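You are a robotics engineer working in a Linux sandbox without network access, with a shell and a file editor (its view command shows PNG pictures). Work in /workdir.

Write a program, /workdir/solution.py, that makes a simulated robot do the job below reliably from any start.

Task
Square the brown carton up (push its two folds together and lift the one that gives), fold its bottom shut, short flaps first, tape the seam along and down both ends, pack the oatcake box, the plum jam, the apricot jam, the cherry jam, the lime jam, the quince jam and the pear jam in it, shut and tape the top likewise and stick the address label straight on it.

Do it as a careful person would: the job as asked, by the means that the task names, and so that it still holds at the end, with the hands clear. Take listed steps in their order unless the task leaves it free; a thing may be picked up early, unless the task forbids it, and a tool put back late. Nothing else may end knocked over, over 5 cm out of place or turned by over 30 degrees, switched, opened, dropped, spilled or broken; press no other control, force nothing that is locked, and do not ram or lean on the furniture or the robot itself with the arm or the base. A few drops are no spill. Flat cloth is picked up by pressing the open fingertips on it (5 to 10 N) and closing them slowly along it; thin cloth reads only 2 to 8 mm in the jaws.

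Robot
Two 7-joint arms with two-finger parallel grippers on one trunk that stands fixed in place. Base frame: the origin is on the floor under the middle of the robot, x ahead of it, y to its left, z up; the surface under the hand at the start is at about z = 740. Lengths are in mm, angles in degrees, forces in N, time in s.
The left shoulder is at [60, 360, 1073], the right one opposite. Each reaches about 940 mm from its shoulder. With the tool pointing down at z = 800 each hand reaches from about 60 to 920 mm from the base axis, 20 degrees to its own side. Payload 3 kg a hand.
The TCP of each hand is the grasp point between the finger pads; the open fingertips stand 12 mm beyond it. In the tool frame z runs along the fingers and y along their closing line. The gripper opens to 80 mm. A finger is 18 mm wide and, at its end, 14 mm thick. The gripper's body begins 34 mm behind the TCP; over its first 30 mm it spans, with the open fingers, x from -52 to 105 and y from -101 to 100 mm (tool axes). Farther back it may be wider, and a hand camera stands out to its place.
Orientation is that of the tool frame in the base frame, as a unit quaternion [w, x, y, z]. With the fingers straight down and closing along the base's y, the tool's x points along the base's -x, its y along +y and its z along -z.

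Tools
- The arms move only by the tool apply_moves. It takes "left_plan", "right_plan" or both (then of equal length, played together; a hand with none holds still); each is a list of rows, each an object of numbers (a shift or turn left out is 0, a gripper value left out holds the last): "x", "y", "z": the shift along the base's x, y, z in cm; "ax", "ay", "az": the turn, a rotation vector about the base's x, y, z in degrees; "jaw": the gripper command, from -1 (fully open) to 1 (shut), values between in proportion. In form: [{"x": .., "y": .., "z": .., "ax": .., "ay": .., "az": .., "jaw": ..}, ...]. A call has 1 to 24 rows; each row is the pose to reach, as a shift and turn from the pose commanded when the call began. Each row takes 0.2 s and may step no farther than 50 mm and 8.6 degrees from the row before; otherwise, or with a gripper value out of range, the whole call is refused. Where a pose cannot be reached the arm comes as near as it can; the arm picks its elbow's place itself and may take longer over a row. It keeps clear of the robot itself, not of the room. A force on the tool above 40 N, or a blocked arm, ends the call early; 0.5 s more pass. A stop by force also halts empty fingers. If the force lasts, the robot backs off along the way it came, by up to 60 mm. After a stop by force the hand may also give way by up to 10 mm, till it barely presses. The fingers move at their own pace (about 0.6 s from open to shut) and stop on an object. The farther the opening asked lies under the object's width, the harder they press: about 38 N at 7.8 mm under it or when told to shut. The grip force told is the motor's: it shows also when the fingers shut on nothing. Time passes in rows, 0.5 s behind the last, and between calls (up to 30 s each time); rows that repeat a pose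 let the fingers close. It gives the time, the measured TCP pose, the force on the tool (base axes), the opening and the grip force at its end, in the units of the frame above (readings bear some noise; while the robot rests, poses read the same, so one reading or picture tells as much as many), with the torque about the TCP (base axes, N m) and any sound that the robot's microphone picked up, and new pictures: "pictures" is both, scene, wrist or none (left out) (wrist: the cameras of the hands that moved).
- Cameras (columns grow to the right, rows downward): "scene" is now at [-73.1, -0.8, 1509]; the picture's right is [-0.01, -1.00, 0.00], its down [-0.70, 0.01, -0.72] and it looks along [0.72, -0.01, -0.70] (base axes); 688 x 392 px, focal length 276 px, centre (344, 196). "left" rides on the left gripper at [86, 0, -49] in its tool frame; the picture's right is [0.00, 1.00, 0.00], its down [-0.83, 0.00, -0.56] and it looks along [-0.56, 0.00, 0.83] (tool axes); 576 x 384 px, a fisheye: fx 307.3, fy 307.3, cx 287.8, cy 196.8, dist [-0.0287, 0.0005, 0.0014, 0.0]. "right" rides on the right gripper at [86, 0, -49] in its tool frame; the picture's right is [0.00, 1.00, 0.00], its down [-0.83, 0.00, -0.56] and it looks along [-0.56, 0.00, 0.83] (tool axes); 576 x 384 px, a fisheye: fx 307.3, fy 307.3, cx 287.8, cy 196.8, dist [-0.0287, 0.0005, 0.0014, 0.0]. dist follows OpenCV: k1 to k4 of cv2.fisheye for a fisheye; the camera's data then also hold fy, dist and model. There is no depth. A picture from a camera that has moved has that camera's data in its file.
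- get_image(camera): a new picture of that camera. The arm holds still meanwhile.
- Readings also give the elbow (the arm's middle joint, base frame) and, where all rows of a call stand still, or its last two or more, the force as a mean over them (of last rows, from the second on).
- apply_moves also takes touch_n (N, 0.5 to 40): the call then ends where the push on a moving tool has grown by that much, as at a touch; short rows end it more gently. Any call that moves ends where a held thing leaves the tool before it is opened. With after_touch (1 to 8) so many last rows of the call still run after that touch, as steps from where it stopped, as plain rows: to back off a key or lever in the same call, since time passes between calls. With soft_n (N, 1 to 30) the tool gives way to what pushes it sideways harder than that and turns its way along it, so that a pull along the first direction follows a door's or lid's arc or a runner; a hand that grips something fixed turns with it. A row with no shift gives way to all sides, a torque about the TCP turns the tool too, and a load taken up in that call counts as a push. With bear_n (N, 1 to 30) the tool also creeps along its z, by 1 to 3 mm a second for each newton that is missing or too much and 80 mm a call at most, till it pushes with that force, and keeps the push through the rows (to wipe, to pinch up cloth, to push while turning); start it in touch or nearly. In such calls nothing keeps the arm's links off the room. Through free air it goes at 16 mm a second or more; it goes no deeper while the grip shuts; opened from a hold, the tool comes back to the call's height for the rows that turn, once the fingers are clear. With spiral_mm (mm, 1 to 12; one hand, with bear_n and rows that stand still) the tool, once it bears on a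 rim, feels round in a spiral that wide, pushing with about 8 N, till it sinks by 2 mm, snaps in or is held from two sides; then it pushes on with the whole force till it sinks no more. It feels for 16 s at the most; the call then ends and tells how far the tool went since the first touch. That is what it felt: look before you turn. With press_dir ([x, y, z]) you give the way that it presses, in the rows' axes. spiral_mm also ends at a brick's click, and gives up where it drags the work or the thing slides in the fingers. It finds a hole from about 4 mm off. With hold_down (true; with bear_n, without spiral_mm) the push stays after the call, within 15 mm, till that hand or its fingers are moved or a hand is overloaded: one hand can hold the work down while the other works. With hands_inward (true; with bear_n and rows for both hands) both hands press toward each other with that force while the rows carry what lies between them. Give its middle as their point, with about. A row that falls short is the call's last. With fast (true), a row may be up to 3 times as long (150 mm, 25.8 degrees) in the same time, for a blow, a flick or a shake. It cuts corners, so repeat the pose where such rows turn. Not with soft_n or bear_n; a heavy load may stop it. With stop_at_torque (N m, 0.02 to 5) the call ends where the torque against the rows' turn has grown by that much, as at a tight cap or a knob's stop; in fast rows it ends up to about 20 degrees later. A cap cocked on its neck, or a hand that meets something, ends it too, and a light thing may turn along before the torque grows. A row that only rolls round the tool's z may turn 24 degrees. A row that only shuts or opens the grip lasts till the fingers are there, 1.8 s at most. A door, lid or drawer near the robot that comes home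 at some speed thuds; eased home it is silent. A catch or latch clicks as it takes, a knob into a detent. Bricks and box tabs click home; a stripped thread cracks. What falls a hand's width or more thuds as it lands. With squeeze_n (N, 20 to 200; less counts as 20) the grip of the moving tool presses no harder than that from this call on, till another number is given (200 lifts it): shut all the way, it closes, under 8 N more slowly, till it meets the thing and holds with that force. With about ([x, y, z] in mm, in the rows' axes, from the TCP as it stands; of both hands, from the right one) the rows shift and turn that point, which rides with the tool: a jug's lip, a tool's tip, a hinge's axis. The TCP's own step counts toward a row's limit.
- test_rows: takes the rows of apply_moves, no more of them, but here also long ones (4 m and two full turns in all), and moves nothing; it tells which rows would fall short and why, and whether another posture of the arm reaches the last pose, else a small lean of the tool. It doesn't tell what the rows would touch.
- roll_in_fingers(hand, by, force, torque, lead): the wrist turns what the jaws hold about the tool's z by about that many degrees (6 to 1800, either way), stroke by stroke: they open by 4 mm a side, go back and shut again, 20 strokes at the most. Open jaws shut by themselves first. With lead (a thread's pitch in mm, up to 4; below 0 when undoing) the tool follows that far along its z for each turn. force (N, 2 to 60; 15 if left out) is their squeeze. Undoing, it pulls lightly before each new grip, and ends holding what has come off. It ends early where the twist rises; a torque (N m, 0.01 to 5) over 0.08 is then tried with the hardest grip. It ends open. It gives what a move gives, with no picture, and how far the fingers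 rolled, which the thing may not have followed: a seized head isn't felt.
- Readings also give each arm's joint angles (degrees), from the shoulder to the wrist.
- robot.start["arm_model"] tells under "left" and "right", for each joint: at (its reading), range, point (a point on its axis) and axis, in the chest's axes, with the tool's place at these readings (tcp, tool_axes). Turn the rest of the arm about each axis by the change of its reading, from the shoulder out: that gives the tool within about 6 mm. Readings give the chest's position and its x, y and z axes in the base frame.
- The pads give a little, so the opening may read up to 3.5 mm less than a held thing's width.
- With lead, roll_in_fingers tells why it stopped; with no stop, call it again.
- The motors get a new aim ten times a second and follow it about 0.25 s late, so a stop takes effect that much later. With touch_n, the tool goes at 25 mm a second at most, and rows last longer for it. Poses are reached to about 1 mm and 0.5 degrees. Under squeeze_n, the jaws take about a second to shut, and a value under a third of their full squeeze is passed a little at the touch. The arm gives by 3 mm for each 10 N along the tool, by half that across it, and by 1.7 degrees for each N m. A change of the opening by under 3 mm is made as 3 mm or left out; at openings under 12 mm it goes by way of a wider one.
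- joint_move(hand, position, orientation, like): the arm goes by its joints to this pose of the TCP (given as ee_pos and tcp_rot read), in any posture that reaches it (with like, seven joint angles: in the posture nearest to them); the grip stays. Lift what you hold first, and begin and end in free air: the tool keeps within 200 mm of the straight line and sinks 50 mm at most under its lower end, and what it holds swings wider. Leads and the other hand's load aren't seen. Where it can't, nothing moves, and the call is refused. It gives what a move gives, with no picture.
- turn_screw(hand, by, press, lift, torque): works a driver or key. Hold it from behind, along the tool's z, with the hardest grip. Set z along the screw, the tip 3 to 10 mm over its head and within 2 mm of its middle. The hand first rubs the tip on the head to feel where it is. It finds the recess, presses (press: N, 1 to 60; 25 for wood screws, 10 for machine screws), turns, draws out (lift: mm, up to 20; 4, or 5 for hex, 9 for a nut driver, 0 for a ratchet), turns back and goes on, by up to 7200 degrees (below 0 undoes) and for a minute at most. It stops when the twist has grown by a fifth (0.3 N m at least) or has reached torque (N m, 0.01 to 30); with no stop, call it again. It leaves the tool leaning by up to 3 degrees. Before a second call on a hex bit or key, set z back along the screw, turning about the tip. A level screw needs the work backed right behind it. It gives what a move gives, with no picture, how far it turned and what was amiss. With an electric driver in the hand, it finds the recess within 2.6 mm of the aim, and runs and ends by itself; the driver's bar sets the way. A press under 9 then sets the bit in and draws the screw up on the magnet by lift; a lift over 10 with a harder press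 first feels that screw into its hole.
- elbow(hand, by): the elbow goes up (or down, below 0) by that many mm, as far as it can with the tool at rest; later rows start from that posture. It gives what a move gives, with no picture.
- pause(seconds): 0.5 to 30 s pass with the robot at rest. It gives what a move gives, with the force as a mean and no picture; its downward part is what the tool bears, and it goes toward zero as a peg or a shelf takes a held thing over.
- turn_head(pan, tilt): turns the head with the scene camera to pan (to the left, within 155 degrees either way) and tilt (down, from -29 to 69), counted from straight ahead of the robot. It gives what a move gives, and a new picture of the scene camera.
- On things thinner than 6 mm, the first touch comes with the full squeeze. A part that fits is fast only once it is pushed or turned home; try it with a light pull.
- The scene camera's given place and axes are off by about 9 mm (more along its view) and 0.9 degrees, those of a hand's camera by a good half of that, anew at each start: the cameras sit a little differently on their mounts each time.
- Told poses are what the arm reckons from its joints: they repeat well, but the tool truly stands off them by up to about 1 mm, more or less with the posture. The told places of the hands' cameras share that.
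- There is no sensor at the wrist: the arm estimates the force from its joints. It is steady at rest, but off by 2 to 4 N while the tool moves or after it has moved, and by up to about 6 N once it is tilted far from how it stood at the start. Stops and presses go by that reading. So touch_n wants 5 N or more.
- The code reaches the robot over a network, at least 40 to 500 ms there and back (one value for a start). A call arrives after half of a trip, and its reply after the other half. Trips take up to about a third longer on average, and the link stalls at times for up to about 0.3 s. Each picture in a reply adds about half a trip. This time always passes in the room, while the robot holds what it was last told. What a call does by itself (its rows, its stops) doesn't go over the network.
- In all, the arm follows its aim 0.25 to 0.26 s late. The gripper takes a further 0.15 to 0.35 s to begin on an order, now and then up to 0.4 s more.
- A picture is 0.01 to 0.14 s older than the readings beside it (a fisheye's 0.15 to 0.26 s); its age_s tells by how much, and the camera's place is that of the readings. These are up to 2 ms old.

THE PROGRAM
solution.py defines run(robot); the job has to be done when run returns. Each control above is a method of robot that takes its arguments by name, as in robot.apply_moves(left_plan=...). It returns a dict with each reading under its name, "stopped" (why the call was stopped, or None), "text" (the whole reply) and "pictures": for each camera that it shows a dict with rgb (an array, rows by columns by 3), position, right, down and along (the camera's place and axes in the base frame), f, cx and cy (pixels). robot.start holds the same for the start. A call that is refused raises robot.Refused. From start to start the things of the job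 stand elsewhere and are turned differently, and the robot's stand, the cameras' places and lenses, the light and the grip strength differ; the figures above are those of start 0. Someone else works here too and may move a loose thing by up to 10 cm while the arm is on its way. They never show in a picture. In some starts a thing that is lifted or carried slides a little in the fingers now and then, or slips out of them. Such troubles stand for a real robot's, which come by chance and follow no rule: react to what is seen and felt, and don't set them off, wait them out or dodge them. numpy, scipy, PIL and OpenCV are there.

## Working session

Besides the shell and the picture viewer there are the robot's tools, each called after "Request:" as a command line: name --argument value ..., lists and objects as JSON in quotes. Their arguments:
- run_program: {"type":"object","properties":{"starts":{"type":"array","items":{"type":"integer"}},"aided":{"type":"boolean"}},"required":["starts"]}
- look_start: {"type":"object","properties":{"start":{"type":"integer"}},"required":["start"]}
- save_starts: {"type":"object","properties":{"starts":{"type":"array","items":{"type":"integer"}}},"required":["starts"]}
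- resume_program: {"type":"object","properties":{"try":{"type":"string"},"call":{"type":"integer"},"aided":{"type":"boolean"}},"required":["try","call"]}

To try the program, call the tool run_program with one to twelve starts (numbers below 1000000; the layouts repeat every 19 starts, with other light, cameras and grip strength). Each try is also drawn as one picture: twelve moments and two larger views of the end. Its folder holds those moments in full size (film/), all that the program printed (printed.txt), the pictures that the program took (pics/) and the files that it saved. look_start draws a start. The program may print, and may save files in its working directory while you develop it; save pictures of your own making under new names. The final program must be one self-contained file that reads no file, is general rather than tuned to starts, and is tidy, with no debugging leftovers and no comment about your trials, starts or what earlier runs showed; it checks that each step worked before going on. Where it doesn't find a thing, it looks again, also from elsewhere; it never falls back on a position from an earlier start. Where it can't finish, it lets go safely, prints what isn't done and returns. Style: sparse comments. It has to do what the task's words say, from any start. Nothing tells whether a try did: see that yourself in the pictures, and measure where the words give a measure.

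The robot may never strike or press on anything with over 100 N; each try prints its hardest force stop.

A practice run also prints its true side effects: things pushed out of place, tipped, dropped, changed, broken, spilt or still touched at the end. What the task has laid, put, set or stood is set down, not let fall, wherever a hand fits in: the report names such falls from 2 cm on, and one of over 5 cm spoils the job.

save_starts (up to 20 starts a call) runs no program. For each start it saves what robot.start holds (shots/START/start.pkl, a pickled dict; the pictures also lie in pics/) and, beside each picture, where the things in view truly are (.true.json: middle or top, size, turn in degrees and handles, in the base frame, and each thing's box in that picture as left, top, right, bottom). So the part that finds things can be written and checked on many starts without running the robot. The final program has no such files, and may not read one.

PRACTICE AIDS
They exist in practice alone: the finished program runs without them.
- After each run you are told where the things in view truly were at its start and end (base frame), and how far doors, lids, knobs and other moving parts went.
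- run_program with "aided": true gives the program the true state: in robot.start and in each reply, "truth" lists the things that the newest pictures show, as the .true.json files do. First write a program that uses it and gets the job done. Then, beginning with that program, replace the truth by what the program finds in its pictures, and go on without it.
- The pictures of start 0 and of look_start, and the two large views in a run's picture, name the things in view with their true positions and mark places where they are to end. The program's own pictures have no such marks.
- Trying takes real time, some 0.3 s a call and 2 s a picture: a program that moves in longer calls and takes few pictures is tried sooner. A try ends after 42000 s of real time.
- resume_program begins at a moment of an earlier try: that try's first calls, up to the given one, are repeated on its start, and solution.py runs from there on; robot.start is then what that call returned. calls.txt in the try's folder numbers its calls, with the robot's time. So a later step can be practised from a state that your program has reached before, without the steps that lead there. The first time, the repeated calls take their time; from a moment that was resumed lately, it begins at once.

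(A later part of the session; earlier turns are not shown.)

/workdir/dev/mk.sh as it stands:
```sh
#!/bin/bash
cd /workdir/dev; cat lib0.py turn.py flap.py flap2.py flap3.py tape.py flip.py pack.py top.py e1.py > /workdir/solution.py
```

```bash
cd /workdir/src; ls -la; wc -l p*.py; cat go.sh; cat mk.sh
```

```text
total 124
drwxr-xr-x  2 agent agent  4096 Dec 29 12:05 .
drwxr-xr-x 10 agent agent  4096 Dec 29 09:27 ..
-rw-r--r--  1 agent agent  6077 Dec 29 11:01 dbg.py
-rwxr-xr-x  1 agent agent   659 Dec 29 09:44 go.sh
-rwxr-xr-x  1 agent agent   117 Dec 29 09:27 mk.sh
-rw-r--r--  1 agent agent 10622 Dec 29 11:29 p1_core.py
-rw-r--r--  1 agent agent 14824 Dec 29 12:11 p2_view.py
-rw-r--r--  1 agent agent  8325 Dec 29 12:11 p3_pilot.py
-rw-r--r--  1 agent agent 10796 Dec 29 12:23 p4_moves.py
-rw-r--r--  1 agent agent  6115 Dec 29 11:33 p5_carton.py
-rw-r--r--  1 agent agent 31914 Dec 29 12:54 p6_job.py
-rw-r--r--  1 agent agent   232 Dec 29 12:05 x_card.py
-rw-r--r--  1 agent agent   728 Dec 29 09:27 x_survey.py
  296 p1_core.py
  298 p2_view.py
  167 p3_pilot.py
  208 p4_moves.py
  117 p5_carton.py
  640 p6_job.py
 1726 total
#!/bin/bash
# go.sh ORACLE first last [run]   builds the dev solution; with a run, embeds that run's state for the first step
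cd /workdir/src
python3 - "$@" <<'P' > /tmp/x_run.py
import sys,glob,base64
o,first,last=sys.argv[1:4]; print('ORACLE =',bool(int(o)))
if len(sys.argv)>4:
    f=glob.glob(f'/workdir/runs/{sys.argv[4]}/state{first}_*.pkl')[0]; n=int(f[:-4].split('_')[-1]); print('resume at call',n,file=sys.stderr)
    print(f'import base64\ndef run(robot): drive(robot,{first},{last},base64.b64decode({base64.b64encode(open(f,"rb").read())!r}),{n})')
else: print(f'def run(robot): drive(robot,{first},{last})')
P
./mk.sh dbg.py $EXTRA /tmp/x_run.py
#!/bin/bash
cd /workdir/src; cat p[0-9]_*.py "$@" > /workdir/solution.py; python3 -m py_compile /workdir/solution.py
```

```bash
cd /workdir/src; cat p1_core.py
```

```text
"""Squares a flat carton, shuts and tapes its bottom, packs it, shuts and tapes its top, labels it."""
from collections import namedtuple
from contextlib import suppress
from itertools import product

import cv2
import numpy as np
from scipy.optimize import least_squares, linear_sum_assignment
from scipy.spatial.transform import Rotation

LEFT, RIGHT = 'left', 'right'
SIDES = {LEFT: 1, RIGHT: -1}
TABLE = 740.0


class Trouble(Exception):
    """A step did not work."""


class Stopped(Trouble):
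    """A move ended early."""


class Slipped(Trouble):
    """What a hand held has left it."""


def require(condition, complaint):
    if not condition:
        raise Trouble(complaint)


# ---------------------------------------------------------------- geometry

def vec(*values):
    return np.array(values, float)


def norm(v):
    return float(np.linalg.norm(v))


def unit(v):
    return np.asarray(v, float) / norm(v)


def cos(degrees):
    return np.cos(np.radians(degrees))


def sin(degrees):
    return np.sin(np.radians(degrees))


def bearing(v):
    return float(np.degrees(np.arctan2(v[1], v[0])))


def wrap(angle, period=360, about=0):
    return (angle - about + period / 2) % period - period / 2 + about


def turn(rotvec):
    return Rotation.from_rotvec(np.radians(rotvec)).as_matrix()


def rotvec(R):
    return np.degrees(Rotation.from_matrix(R).as_rotvec())


def Rx(angle):
    return turn(vec(angle, 0, 0))


def Ry(angle):
    return turn(vec(0, angle, 0))


def Rz(angle):
    return turn(vec(0, 0, angle))


def tool(z, x):
    """The orientation with the fingers along z and the hand's camera on the side of x."""
    z = unit(z)
    x = unit(vec(*x) - z * (z @ x))
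    return np.c_[x, np.cross(z, x), z]


DOWN = tool((0, 0, -1), (-1, 0, 0))
UP = vec(0, 0, 1)


class Frame:
    """A place and a turn on the table; heights stay those of the base frame."""

    def __init__(self, x, y, yaw):
        self.x, self.y, self.yaw = float(x), float(y), float(yaw)
        self.origin, self.R = vec(x, y, 0), Rz(yaw)

    def at(self, *p):
        return self.origin + self.R @ vec(*p)

    def points(self, P):
        return self.origin + P @ self.R.T

    def local(self, P):
        return (P - self.origin) @ self.R

    def pose(self, p, R, *more):
        return (self.at(*p), self.R @ R, *more)

    def moved(self, x, y, yaw=0):
        return Frame(*self.at(x, y, 0)[:2], self.yaw + yaw)

    def distance(self, other):
        return norm(self.origin - other.origin)


BASE = Frame(0, 0, 0)


# ---------------------------------------------------------------- arms

class Arm:
    """Kinematics of one arm, for many postures at once."""

    def __init__(self, model, chest):
        self.zero = vec(*model['at'])
        self.low, self.high = np.array(model['range']).T
        self.points = np.array(model['point']) + chest
        self.axes = np.array([unit(a) for a in model['axis']])
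        self.tcp = vec(*model['tcp']) + chest
        self.R = Rotation.from_matrix(np.array(model['tool_axes']).T).as_matrix()

    def forward(self, q):
        R, t = np.tile(np.eye(3), (len(q), 1, 1)), np.zeros((len(q), 3))
        points, axes = [], []
        for point, axis, angle in zip(self.points, self.axes, (q - self.zero).T):
            points.append(R @ point + t)
            axes.append(R @ axis)
            R = R @ turn(angle[:, None] * axis)
            t = points[-1] - R @ point
        return R @ self.tcp + t, R @ self.R, np.stack(points, 1), np.stack(axes, 1)

    def follow(self, q, p, R, rounds=3):
        """Goes to the poses by the least joint motion, as the robot does. Gives joints and miss."""
        for i in range(rounds + 1):
            tcp, now, points, axes = self.forward(q)
            error = np.c_[p - tcp, np.radians(rotvec(R @ now.transpose(0, 2, 1))) * 300]
            if i == rounds:
                return q, np.linalg.norm(error, axis=1)
            Jt = np.radians(np.concatenate([np.cross(axes, tcp[:, None] - points), axes * 300], 2))
            for _ in range(2):
                step = (Jt @ np.linalg.solve(Jt.transpose(0, 2, 1) @ Jt + .05 * np.eye(6), error[..., None]))[..., 0]
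                Jt = Jt * ~((q <= self.low) & (step < 0) | (q >= self.high) & (step > 0))[..., None]
            step *= np.minimum(1, 15 / (abs(step).max(1, keepdims=True) + 1e-9))
            q = np.clip(q + step, self.low, self.high)

    def slack(self, q):
        """Degrees to the nearest joint limit; a stretched elbow counts as one."""
        return np.minimum(np.minimum(q - self.low, self.high - q).min(1), q[:, 3] - 32)

    def links(self, q):
        """Balls round elbow and wrist: their middles and radii."""
        tcp, R, P, X = self.forward(q)
        bend = P[:, 4] + 384 * X[:, 4] * np.sign(((P[:, 3] - P[:, 4]) * X[:, 4]).sum(1))[:, None]
        return (np.stack([P[:, 2], bend, P[:, 3] + 60 * X[:, 3], P[:, 3] - 60 * X[:, 3],
                          P[:, 4] + 65 * X[:, 5], P[:, 4] - 65 * X[:, 5], tcp - 240 * R[..., 2]], 1),
                vec(75, 75, 72, 72, 60, 60, 58))


YAW_MIDDLE = {LEFT: -53, RIGHT: 57}


def lean_and_yaw(hand, R):
    axis = np.cross(-UP, R[:, 2])
    lean = axis / max(norm(axis), 1e-9) * np.degrees(np.arctan2(norm(axis), -R[2, 2]))
    return vec(*lean[:2], wrap(bearing(-(turn(-lean) @ R)[:, 0]), about=YAW_MIDDLE[hand]))


def swing(hand, start, end):
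    """Poses from start to end that turn the wrist the way its last joint can go."""
    a, b = lean_and_yaw(hand, start[1]), lean_and_yaw(hand, end[1])
    count = int(max(norm(end[0] - start[0]) / 44, norm(b - a) / 7)) + 1
    share = np.arange(1, count + 1)[:, None] / count
    v = a + (b - a) * share
    return list(zip(start[0] + (end[0] - start[0]) * share, turn(v * (1, 1, 0)) @ turn(v * UP) @ DOWN))


def subdivide(paths, step, degrees):
    """Cuts paths of waypoints (position, orientation[, opening]) into short rows that run together."""
    rows, last = [], [path[0] for path in paths]
    for stops in list(zip(*paths))[1:]:
        goals = [(*w, *old[len(w):]) for w, old in zip(stops, last)]
        moves = [(w[0] - old[0], rotvec(w[1] @ old[1].T)) for w, old in zip(goals, last)]
        count = int(max(max(norm(d) / step, norm(r) / degrees) for d, r in moves)) + 1
        for share in np.arange(1, count + 1) / count:
            rows.append([(old[0] + d * share, turn(r * share) @ old[1], *w[2:])
                         for old, (d, r), w in zip(last, moves, goals)])
        last = goals
    return rows


class Bot:
    """Moves the hands through waypoints."""

    def __init__(self, robot):
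        self.robot, self.state = robot, robot.start
        self.aim = {h: self.pose(h) for h in SIDES}
        self.opening = {h: self.width(h) for h in SIDES}
        self.heard = ''

    def pose(self, hand):
        w, x, y, z = self.state[hand + '_tcp_rot']
        return vec(*self.state[hand + '_ee_pos']), Rotation.from_quat([x, y, z, w]).as_matrix()

    def joints(self, hand):
        return vec(*self.state[hand + '_joint angles'])

    def force(self, hand):
        return vec(*self.state[hand + '_contact_force'])

    def torque(self, hand):
        return vec(*self.state[hand + '_wrist_torque'])

    def width(self, hand):
        return self.state[hand + '_gripper_width']

    def play(self, paths, frame=BASE, step=40, degrees=7, rest=0, **options):
        """Plays a path for each hand, together, and rests some rows at the end."""
        count = max(map(len, paths.values()))
        rows = subdivide([[(*self.aim[h], self.opening[h])] + [frame.pose(*w) for w in (path + path[-1:] * count)[:count]]
                          for h, path in paths.items()], step, degrees)
        rows += rows[-1:] * rest
        for part in np.array_split(np.arange(len(rows)), -(-len(rows) // 24)):
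            self.send(dict(zip(paths, zip(*(rows[i] for i in part)))), options)

    def send(self, rows, options):
        for h in rows:
            p0, R0 = self.aim[h]
            options = {**options, h + '_plan': [
                dict(zip(('x', 'y', 'z', 'ax', 'ay', 'az', 'jaw'),
                         map(float, (*(p - p0) / 10, *rotvec(R @ R0.T), np.clip(1 - w / 40, -1, 1)))))
                for p, R, w in rows[h]]}
        self.state = self.robot.apply_moves(**options)
        self.heard += ' '.join(line for line in self.state['text'].split('\n') if line.startswith('heard'))
        short = 'out of reach' in self.state['text']
        for h in rows:
            self.aim[h] = self.pose(h) if self.state['stopped'] or short else rows[h][-1][:2]
            self.opening[h] = rows[h][-1][2]
        self.check_stop()
        if short and max(norm(self.pose(h)[0] - rows[h][-1][0]) for h in rows) > 8:
            raise Trouble('a pose is out of reach')

    def check_stop(self):
        why = self.state['stopped']
        if why:
            raise Slipped('a thing slipped out of the fingers') if 'left the tool' in why else Stopped(why.split(';')[0])

    def shift(self, shifts, frame=BASE, **options):
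        """Moves hands by one or more offsets from where they are aimed."""
        self.play({h: [(self.aim[h][0] + frame.R @ d, self.aim[h][1]) for d in np.atleast_2d(ds)]
                   for h, ds in shifts.items()}, **options)

    def grip(self, hand, opening, **options):
        self.play({hand: [(*self.aim[hand], opening)]}, rest=1, **options)
        return self.width(hand)

    def feel(self, hand, p, newtons=7):
        """Goes slowly to a place, and tells whether a touch ended the move."""
        try:
            self.play({hand: [(p, self.aim[hand][1])]}, step=5, touch_n=newtons)
        except Stopped:
            return True
        return False

    def press(self, hands, push, newtons, stiffness, reach):
        """Creeps along each hand's way till push() reads this force. Gives the distance gone."""
        gone = 0
        for _ in range(6):
            step = np.clip((newtons - push()) / stiffness, max(-4, -reach - gone), min(4, reach - gone))
            if abs(newtons - push()) < max(2, newtons / 7) or abs(step) < .2:
                break
            self.shift({h: way * step for h, way in hands.items()}, step=3, rest=2)
            gone += step
        return gone

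    def reposture(self, hand, p, R, like):
        x, y, z, w = Rotation.from_matrix(R).as_quat()
        self.state = self.robot.joint_move(hand=hand, position=[float(v) for v in p], like=[float(v) for v in like],
                                           orientation=[float(v) for v in (w, x, y, z)])
        self.aim[hand] = self.pose(hand)
        self.check_stop()
```

```bash
cd /workdir/src; cat p3_pilot.py
```

```text
# ---------------------------------------------------------------- routes

BODY = np.array([(x, y, z) for x in (-20, 20) for y in np.linspace(-103, 103, 9) for z in (-35, -115)]
                + [(x, y, z) for x, z in ((-52, -40), (45, -55), (73, -51), (101, -56), (108, -85), (-45, -160), (45, -160))
                   for y in (-24, 0, 24)])
AMPLE = 20
Way = namedtuple('Way', 'margin top entry arc postures')


def hand_points(opening):
    fingers = [(x, side * (opening / 2 + t), z) for side in (-1, 1) for x in (-9, 9)
               for t, z in ((0, 12), (14, 12), (0, -12), (20, -12), (26, -30))]
    return np.r_[BODY, fingers]


def raised(waypoint, z):
    return (vec(*waypoint[0][:2], max(z, waypoint[0][2])), *waypoint[1:])


def densify(path):
    return [path[0]] + [row[0] for row in subdivide([path], 50, 10)]


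class Pilot(Bot):
    """Finds ways through free air, and postures that keep the arms off the room."""

    def __init__(self, robot):
        super().__init__(robot)
        chest = vec(*robot.start['chest position'])
        self.arms = {h: Arm(robot.start['arm_model'][h], chest) for h in SIDES}
        self.table, self.half_width = BASE, 600
        self.things = []
        self.load = {h: np.zeros((0, 3)) for h in SIDES}

    def gap(self, P, skip=None):
        """How far points are from the side walls and from all things but one."""
        return np.min([self.half_width + 15 - abs(self.table.local(P)[..., 1])]
                      + [thing.gap(P) for thing in self.things if thing is not skip], 0)

    def room(self, hand, p, R, opening=80, skip=None):
        """How far a hand and its load stay from walls and things at these poses."""
        P = p[..., None, :] + np.r_[hand_points(opening), self.load[hand]] @ R.swapaxes(-1, -2)
        return self.gap(P, skip).min(-1)

    def room_along(self, hand, path, **options):
        return self.room(hand, np.array([w[0] for w in path]), np.array([w[1] for w in path]), **options).min()

    def margin(self, hand, q):
        P, radii = self.arms[hand].links(q)
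        gap = np.minimum(self.gap(P), P[..., 2] - TABLE) - radii
        trunk = np.hypot(P[..., 0], P[..., 1]).min(1) - 190
        return np.minimum(np.minimum(gap.min(1), trunk), 3 * self.arms[hand].slack(q))

    def trace(self, hand, q, path):
        """Follows a path from many postures at once. Gives the last postures and the least margins."""
        least = np.inf
        for w in path:
            q, miss = self.arms[hand].follow(q, *w[:2])
            least = np.minimum(least, self.margin(hand, q) - 20 * np.maximum(miss - 1, 0))
        return q, least

    def postures(self, hand, p, R):
        arm = self.arms[hand]
        share = np.random.default_rng(0).uniform(.15, .85, (160, 7))
        q, miss = arm.follow(arm.low + (arm.high - arm.low) * share, p, R, rounds=25)
        return q[(miss < .5) & (self.margin(hand, q) > 0)]

    def apart(self, hand, p, R):
        """How far a hand and its load stay from the other arm at these poses."""
        other = LEFT if hand == RIGHT else RIGHT
        balls, radii = self.arms[other].links(self.joints(other)[None])
        tcp, axes = self.pose(other)
        balls, radii = np.r_[balls[0], tcp + BODY[::3] @ axes.T], np.r_[radii, [25] * len(BODY[::3])]
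        P = p[..., None, :] + np.r_[BODY[::2], self.load[hand]] @ R.swapaxes(-1, -2)
        return (np.linalg.norm(P[..., None, :] - balls, axis=-1) - radii).min((-1, -2))

    def flight(self, hand, start, goal, spare):
        """Poses from over start to over goal, as low as they pass all things with room to spare."""
        def lowest(start, goal):
            for z in min(start[0][2], goal[0][2]) + np.arange(0, 500, 20):
                poses = [raised(start, z)] + swing(hand, raised(start, z), raised(goal, z))
                P = np.array([p + np.r_[hand_points(80), self.load[hand]] @ R.T for p, R, *_ in poses])
                if min([P[..., 2].min() - JAR_TOP] + [thing.gap(P).min() for thing in self.things]) > spare:
                    break
            return poses[:-1] + [raised(goal, z)]

        return lowest(lowest(start, start)[0], lowest(goal, goal)[0])

    def plan(self, hand, path, like=None):
        """A way to a path's start, at some height over things."""
        ways = []
        for spare in 18, 70:
            ways.append(self.way_along(hand, self.flight(hand, self.aim[hand], path[0], spare), path, like))
            if ways[-1].margin > 12:
                break
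        return max(ways, key=lambda way: way.margin)

    def way_along(self, hand, flight, path, like):
        """Goes straight if the arm can do the whole path after that,
        else along an arc or by the joints into a better posture."""
        top, entry = flight[0], flight[-1]
        onward = densify([entry] + path)
        q, _ = self.trace(hand, self.joints(hand)[None], densify([self.aim[hand], top]))

        def judge(flight):
            there, margin = self.trace(hand, q, flight)
            after = self.trace(hand, there, onward)[1][0]
            return (min(margin[0], self.room_along(hand, flight) + 2), there,
                    after if like is None or norm(there - like) < 120 else min(after, 0))

        during, _, after = judge(flight)
        straight = Way(min(during, after), top, entry, [], [])
        Q = self.postures(hand, *entry[:2]) if straight.margin < AMPLE else []
        if not len(Q):
            return straight
        between = q + (Q - q) * np.linspace(0, 1, 15)[1:, None, None]
        margins = self.trace(hand, Q, onward)[1]
        for joints, middle in zip(between[:-1], sin(np.linspace(0, 180, 15)[1:])):
            p, R, _, _ = self.arms[hand].forward(joints)
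            stray = middle * abs(Q - q)[:, :3].max(1) / 4
            margins = np.min([margins, self.margin(hand, joints) - stray, self.room(hand, p, R) - 5,
                              self.apart(hand, p, R), p[:, 2] - min(top[0][2], entry[0][2]) + 75], 0)
        merit = (np.minimum(margins, 2 * AMPLE) - .25 * np.maximum(abs(Q[:, [0, 2]]) - 70, 0).sum(1)
                 - .08 * np.linalg.norm(Q - (q if like is None else like), axis=1))
        if like is not None:
            merit[np.linalg.norm(Q - like, axis=1) > 120] -= 100
        best = np.argsort(-merit)[:5]
        if margins[best[0]] < straight.margin + 3:
            return straight
        arc = densify([top] + list(zip(*self.arms[hand].forward(between[:, best[0]])[:2])))
        during, there, after = judge(arc)
        if during < 5 or norm(there - Q[best[0]]) > 120:
            return Way(margins[best[0]], top, entry, [], Q[best])
        return Way(margins[best[0]], top, entry, arc, Q[best] if after < min(AMPLE, margins[best[0]] - 5) else [])

    def travel(self, paths, frame=BASE, like=None, detour=False):
        """Brings each hand to the start of its path, in a posture that can do the rest."""
        paths = {h: [frame.pose(*w) for w in path] for h, path in paths.items()}
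        ways = {}
        for h, path in paths.items():
            way = ways[h] = self.plan(h, path, like)
            if way.margin < 0 and not detour:
                self.travel({h: [(vec(520, SIDES[h] * 290, 1060), DOWN)]}, detour=True)
                way = ways[h] = self.plan(h, path, like)
            require(way.margin > min(0, self.margin(h, self.joints(h)[None])[0]) - 5, 'no safe way for the arm')
            if way.arc or len(way.postures):
                self.play({h: way.arc or [way.top]})
            if len(way.postures):
                self.take_posture(h, way.entry, way.postures)
        self.glide({h: way.top for h, way in ways.items() if not way.arc and not len(way.postures)})
        flights = {h: [(*w, *way.entry[2:]) for w in swing(h, self.aim[h], way.entry)] + paths[h][:1] for h, way in ways.items()}
        self.play(flights, step=47, degrees=8)

    def glide(self, goals):
        if any(norm(w[0] - self.aim[h][0]) > 3 for h, w in goals.items()):
            self.play({h: [w] for h, w in goals.items()})

    def take_posture(self, hand, entry, postures):
        for like in postures:
            try:
                return self.reposture(hand, *entry[:2], like)
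            except self.robot.Refused:
                pass
        raise Trouble('the arm cannot take the posture it needs')
```

```bash
cd /workdir/src; cat p4_moves.py
```

```text
# ---------------------------------------------------------------- manoeuvres, in the carton's frame
# Its seam runs along y. A manoeuvre gives one hand's legs, each a list of waypoints.

LONG, SHORT, FLAP = 87, 122, 85              # hinges from the middle; a flap's length
RIM, HIGH_RIM = TABLE + 99, TABLE + 183      # the short flaps' hinges: top up, bottom up
LONG_RIM, LID = 4, 6                         # the long flaps' hinges and their top, over that


def lengthwise(side, lean):
    return Rx(-side * lean) @ DOWN


def crosswise(side, lean):
    return Rx(-side * lean) @ Rz(-side * 90) @ DOWN


def level(side, roll, dip):
    return Ry(-roll) @ tool((0, -side * cos(dip), -sin(dip)), (0, 0, 1))


def by_point(place, R, point, *opening):
    """The waypoint that brings a point of the tool to a place."""
    return (vec(*place) - R @ point, R, *opening)


def offset(waypoint, *shift):
    return (waypoint[0] + shift, *waypoint[1:])


def on_flap(hinge, way, angle, reach, R, opening, finger=0):
    """A fingertip behind a flap that has folded by an angle toward a way."""
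    along, behind = way * sin(angle) + UP * cos(angle), UP * sin(angle) - way * cos(angle)
    lead = np.clip(-8 * behind @ R, -1, 1)
    point = vec(9 * lead[0], finger * (opening / 2 + 7) + 7 * lead[1], 12)
    return by_point(hinge + along * reach + 2 * behind, R, point, opening)


def opening_legs(side, first, slide):
    """Pushes the two folds together and lifts the right one, from the angle at which the walls stand.
    On the way the hands slide the carton by (x, y, yaw)."""
    def left(angle, push):
        lean = np.interp(angle, (16, 30, 50, 80), (-8, 10, 10, 33))
        depth = np.interp(lean, (-8, 10), (6, 0))
        y = 205 - 110 * (1 - cos(angle)) + 3 * sin(angle) - push
        return by_point((0, y, TABLE + 1 + 18 * sin(max(lean, 10)) + depth * .8), crosswise(1, lean), (-9, 0, 12 - depth), 48)

    def right(angle, push):
        lean = np.interp(angle, (40, 88), (0, -40))
        depth = np.interp(angle, (0, 40, 50, 88), (7, 4, 8, 16))
        y = -35 - 110 * (1 - cos(angle)) - 170 * cos(angle) - 4 * sin(angle) + push
        z = TABLE + np.interp(angle, (0, 5, 40, 50), (11, 5, -1, 3)) + 170 * sin(angle)
        return by_point((0, y, z), crosswise(-1, lean), (-9.5, 0, 12 - depth), 48)

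    def at(angle, push=None):
        push = np.interp(angle, (8, 16, 40, 50), (14, 9, 5, 2)) if push is None else push
        return offset((left if side > 0 else right)(angle, push), 0, 25 * (1 - cos(first)), 0)

    def slid(waypoints, share=1):
        return [Frame(*vec(*slide) * share).pose(*w) for w in waypoints]

    def beyond(angle, y, z):
        return offset(top[-1], 0, 170 * (cos(102) - cos(angle)) + y, 170 * (sin(angle) - sin(102)) + z)

    beside = at(first, -14)
    top = [offset(at(88), 0, y * (side < 0), z * (side < 0)) for y, z in ((12, -1), (26, -4))]
    lift = [slid([at(a)], ramp(a, 30, 88))[0] for a in (5, 8, 12, 16, 22, 30, 40, 50, 60, 70, 80, 88) if a > first]
    if side > 0:
        clear = [offset(top[-1], 0, y, z) for y, z in ((45, 4), (90, 60), (90, 150))]
        rest = clear, clear[-1:], clear[-1:], clear[-1:]
    else:
        rest = ([offset(top[-1], 0, 0, -10)], [beyond(a, 0, -12) for a in range(105, 121, 5)],
                [beyond(a, 0, -12) for a in range(125, 141, 5)],
                [beyond(a, -12, 8) for a in range(130, 94, -5)] + [beyond(95, -72, 68)])
    return ([offset(beside, 0, 0, 110), offset(beside, 0, 0, 50)], [offset(beside, 0, 0, 20), beside, at(first)],
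            lift + slid(top), *map(slid, rest))


def clasp(side, frame, z, roll, dip, half=115):
    """A hand's fingertips on the carton's end wall."""
    edge = 9 * np.sign(dip)
    return frame.pose(*by_point(vec(0, side * half, z) + Ry(-roll) @ vec(0, 0, edge), level(side, roll, dip), (edge, 0, 12), 72))


def tumbling_legs(side, start, goal, low, high, rolls, dips, carry):
    """Clasps the carton by its ends, turns it about its length and sets it down at the goal."""
    def at(share, z, half=115):
        frame = Frame(*(start.origin + (goal.origin - start.origin) * share)[:2], start.yaw + (goal.yaw - start.yaw) * share)
        return clasp(side, frame, z, np.interp(share, (0, 1), rolls), np.interp(share, np.linspace(0, 1, len(dips)), dips), half)

    return ([at(0, low + 150, 155), at(0, low + 20, 150), at(0, low, 140)], [at(0, low, 128), at(0, low, 118)],
            [at(share, carry) for share in np.linspace(0, 1, 13)] + [at(1, high + 8)], [at(1, high), at(1, high, 132)],
            [at(1, high + 20, 150), at(1, high + 150, 158)])


def crease_short_legs(side, rim, first):
    """Folds a short flap in and past level, from the angle at which it stands."""
    R, hinge, way = lengthwise(side, 12), vec(10, side * SHORT, rim), vec(0, -side, 0)
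    fold = [on_flap(hinge, way, a, np.interp(a, (0, 45, 90, 135), (58, 52, 36, 28)), R, 80, -side) for a in range(0, 106, 7)]
    lead = [offset(fold[0], 0, side * (FLAP * sin(-a) + min(5, -a / 4)), FLAP * (cos(a) - 1)) for a in np.arange(first, 0, 8)]
    start = (lead + fold)[0]
    return ([offset(start, 0, side * 30, 130), offset(start, 0, side * 15, 0)], lead + fold,
            fold[-2:-9:-2] + [offset(fold[-8], 0, side * 40, 110)])


def tuck_legs(side, rim):
    """One finger keeps a short flap down while the other draws a long flap over it."""
    end = -side

    def at(y, z, roll, opening):
        R = level(side, end * roll, 20)
        point = (-9, -end * np.sign(R[0, 1]) * (opening / 2 + 14), 12)
        return by_point((end * 29, side * y, rim + z), R, point, opening)

    def astride(angle):
        reach, roll = 58 - .22 * angle, angle
        for _ in range(4):
            out = 2 + 11.5 * abs(sin(angle - roll))
            d = vec(LONG - 29 - reach * sin(angle) + out * cos(angle), 8 + reach * cos(angle) + out * sin(angle))
            span = np.sqrt(d @ d - 11.5 ** 2)
            roll = bearing(d) - bearing((span, 11.5))
        return at(95, -11, roll, span - 14)

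    pinch = [at(95, -11, roll, 80) for roll in (18, 22, 26, 30, 34)]
    for angle in (0, 5, 10, 15, 20, 25, 30, 35, 40, 46, 52, 58, 64):
        pinch += [(*pinch[-1][:2], astride(angle)[2]), astride(angle)]
    ease = [offset(w, 0, 0, 1.5 * i) for i, w in enumerate(pinch[-2:-15:-2], 1)]
    return ([at(165, 170, 15, 80), at(160, 32, 15, 80)],
            [at(140, 32, 15, 80), at(97, 30, 15, 80), at(96, 0, 15, 80), at(95, -11, 15, 80)], pinch + ease,
            [offset(ease[-1], 0, 0, 17), offset(ease[-1], 0, side * 45, 22)], [offset(ease[-1], 0, side * 70, 120)])


def crease_long_legs(side, rim):
    end = -side
    R, hinge = crosswise(side, 28), vec(end * LONG, side * 6, rim + LONG_RIM)
    fold = [on_flap(hinge, vec(-end, 0, 0), a, 62, R, 50, -end * np.sign(R[0, 1])) for a in range(5, 91, 5)]
    return ([offset(fold[0], 0, side * 90, 80), offset(fold[0], end * 4, side * 20, 45), offset(fold[0], end * 4, 0, 0)],
            fold, [offset(fold[-1], end * 8, 0, 22), offset(fold[-1], end * 28, 0, 50)],
            [offset(fold[-1], end * 30, side * 20, 80), offset(fold[-1], end * 30, side * 150, 130)])


def hold_legs(side, rim):
    """Both fingers of one hand press the long flaps shut. Then it lets the tape gun pass,
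    and steadies the carton on the taped end."""
    top = rim + LID

    def at(angle):
        x, z = LONG - 67 * sin(angle) + 2 * cos(angle), 67 * cos(angle) + 2 * sin(angle)
        return by_point((0, side * 70, rim + LONG_RIM + z), crosswise(side, 28), (9, 0, 12), min(80, 2 * x))

    shut, R = [at(a) for a in range(45, 91, 5)], crosswise(side, 10)
    stay, over = by_point((0, -side * 45, top), R, (9, 0, 12)), (vec(0, side * 20, top + 300), R)
    aside = (vec(-45, side * 410, top + 300), R)
    return ([offset(shut[0], 0, 0, 60), offset(shut[0], 0, 0, 8)], shut + [offset(shut[-1], 0, 0, -d) for d in (2, 4)],
            [offset(shut[-1], 0, 0, 8)],
            [(*offset(shut[-1], 0, side * 30, 48)[:2], 80), (vec(-15, side * 270, top + 150), crosswise(side, 20)), aside],
            [over, offset(stay, 0, 0, 200), offset(stay, 0, 0, 20)], [offset(stay, 0, 0, -4)],
            [offset(stay, 0, 0, 120), over, offset(aside, 0, side * 30, 20)])


def spread_short_legs(side):
    R, hinge = crosswise(side, 8), vec(0, side * SHORT, RIM + 2)
    fold = [on_flap(hinge, vec(0, side, 0), a, np.interp(a, (0, 30, 90), (68, 66, 62)), R, 60) for a in np.linspace(0, 115, 18)]
    return ([offset(fold[0], 0, -side * 12, 110), offset(fold[0], 0, -side * 12, 0)], fold,
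            fold[15:6:-2] + [offset(fold[7], 0, 0, 90)])


def spread_long_legs(side):
    R, hinge = crosswise(side, 28), vec(side * LONG, side * 6, RIM + 6)
    fold = [on_flap(hinge, vec(side, 0, 0), a, 68, R, 30, side * np.sign(R[0, 1])) for a in range(0, 46, 5)]
    return ([offset(fold[0], -side * 10, side * 120, 110), offset(fold[0], -side * 10, side * 30, 80),
             offset(fold[0], -side * 10, 0, 0)], fold,
            fold[6::-3] + [offset(fold[0], 0, side * 30, 80), offset(fold[0], 0, side * 160, 130)])


LABEL_HOLD = tool((1, 0, -1), (0, 1, 0))


def peeling_legs():
    """In the label's frame: scoops up its free end and, once the fingers have shut, peels it off its stand."""
    legs = [(-95, 90), (-85, 30)], [(-85, 8), (-55, 6), (-46, 12), (-40, 20)], [(-50, 30)], [(-80, 150)]
    return [[(vec(x, 0, LABEL_TOP + z), LABEL_HOLD) for x, z in leg] for leg in legs]


def labelling_legs(side):
    """Sets the hanging label's edge on the far flap, lays it down and draws the opened fingers off."""
    legs = [(3, 150), (3, 110)], [(3, 92), (10, 80), (26, 55), (38, 32), (42, 21)], [(72, 21)], [(102, 90)]
    return [[(vec(44, y, RIM + LID + z), Rz(-90) @ LABEL_HOLD) for y, z in leg] for leg in legs]


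ROLLER = vec(183, -31, TABLE + 29)
GUN_UPRIGHT = tool((1, 0, 0), (0, 0, 1)) @ DOWN.T


def taping_legs(side, grasp, top, first=8, short=0):
    """Rolls tape up the right wall, along the seam and down the left wall, and cuts it.
    The gun leans along each push, since the fingers bear little twist."""
    def at(y, z, lean):
        G = Rx(lean) @ GUN_UPRIGHT
        return vec(0, y, top + z) + G @ (grasp[0] - ROLLER + (short, 0, 0)), G @ grasp[1]

    legs = ([(-165, 70, 18), (-165, -55, first)], [(-142, -55, first), (-130, -55, first)],
            [(-130, -30, first), (-130, -6, first), (-134, 4, 20), (-134, 11, 14), (-128, 15, 8), (-114, 15, 8), (-108, 12, 8)],
            [(-22, 12, 8)], [(30, 12.3, -20), (116, 12.3, -35), (118, 11.5, -66)],
            [(124 + 11 * sin(a), 11.5 * cos(a), -66) for a in (0, 20, 45, 70, 90)] + [(129, -6, -66), (129, -57, -66)],
            [(130, -57, -36), (170, -57, -45)], [(170, 100, -30), (-120, 120, -10)])
    return [[at(*w) for w in leg] for leg in legs]
```

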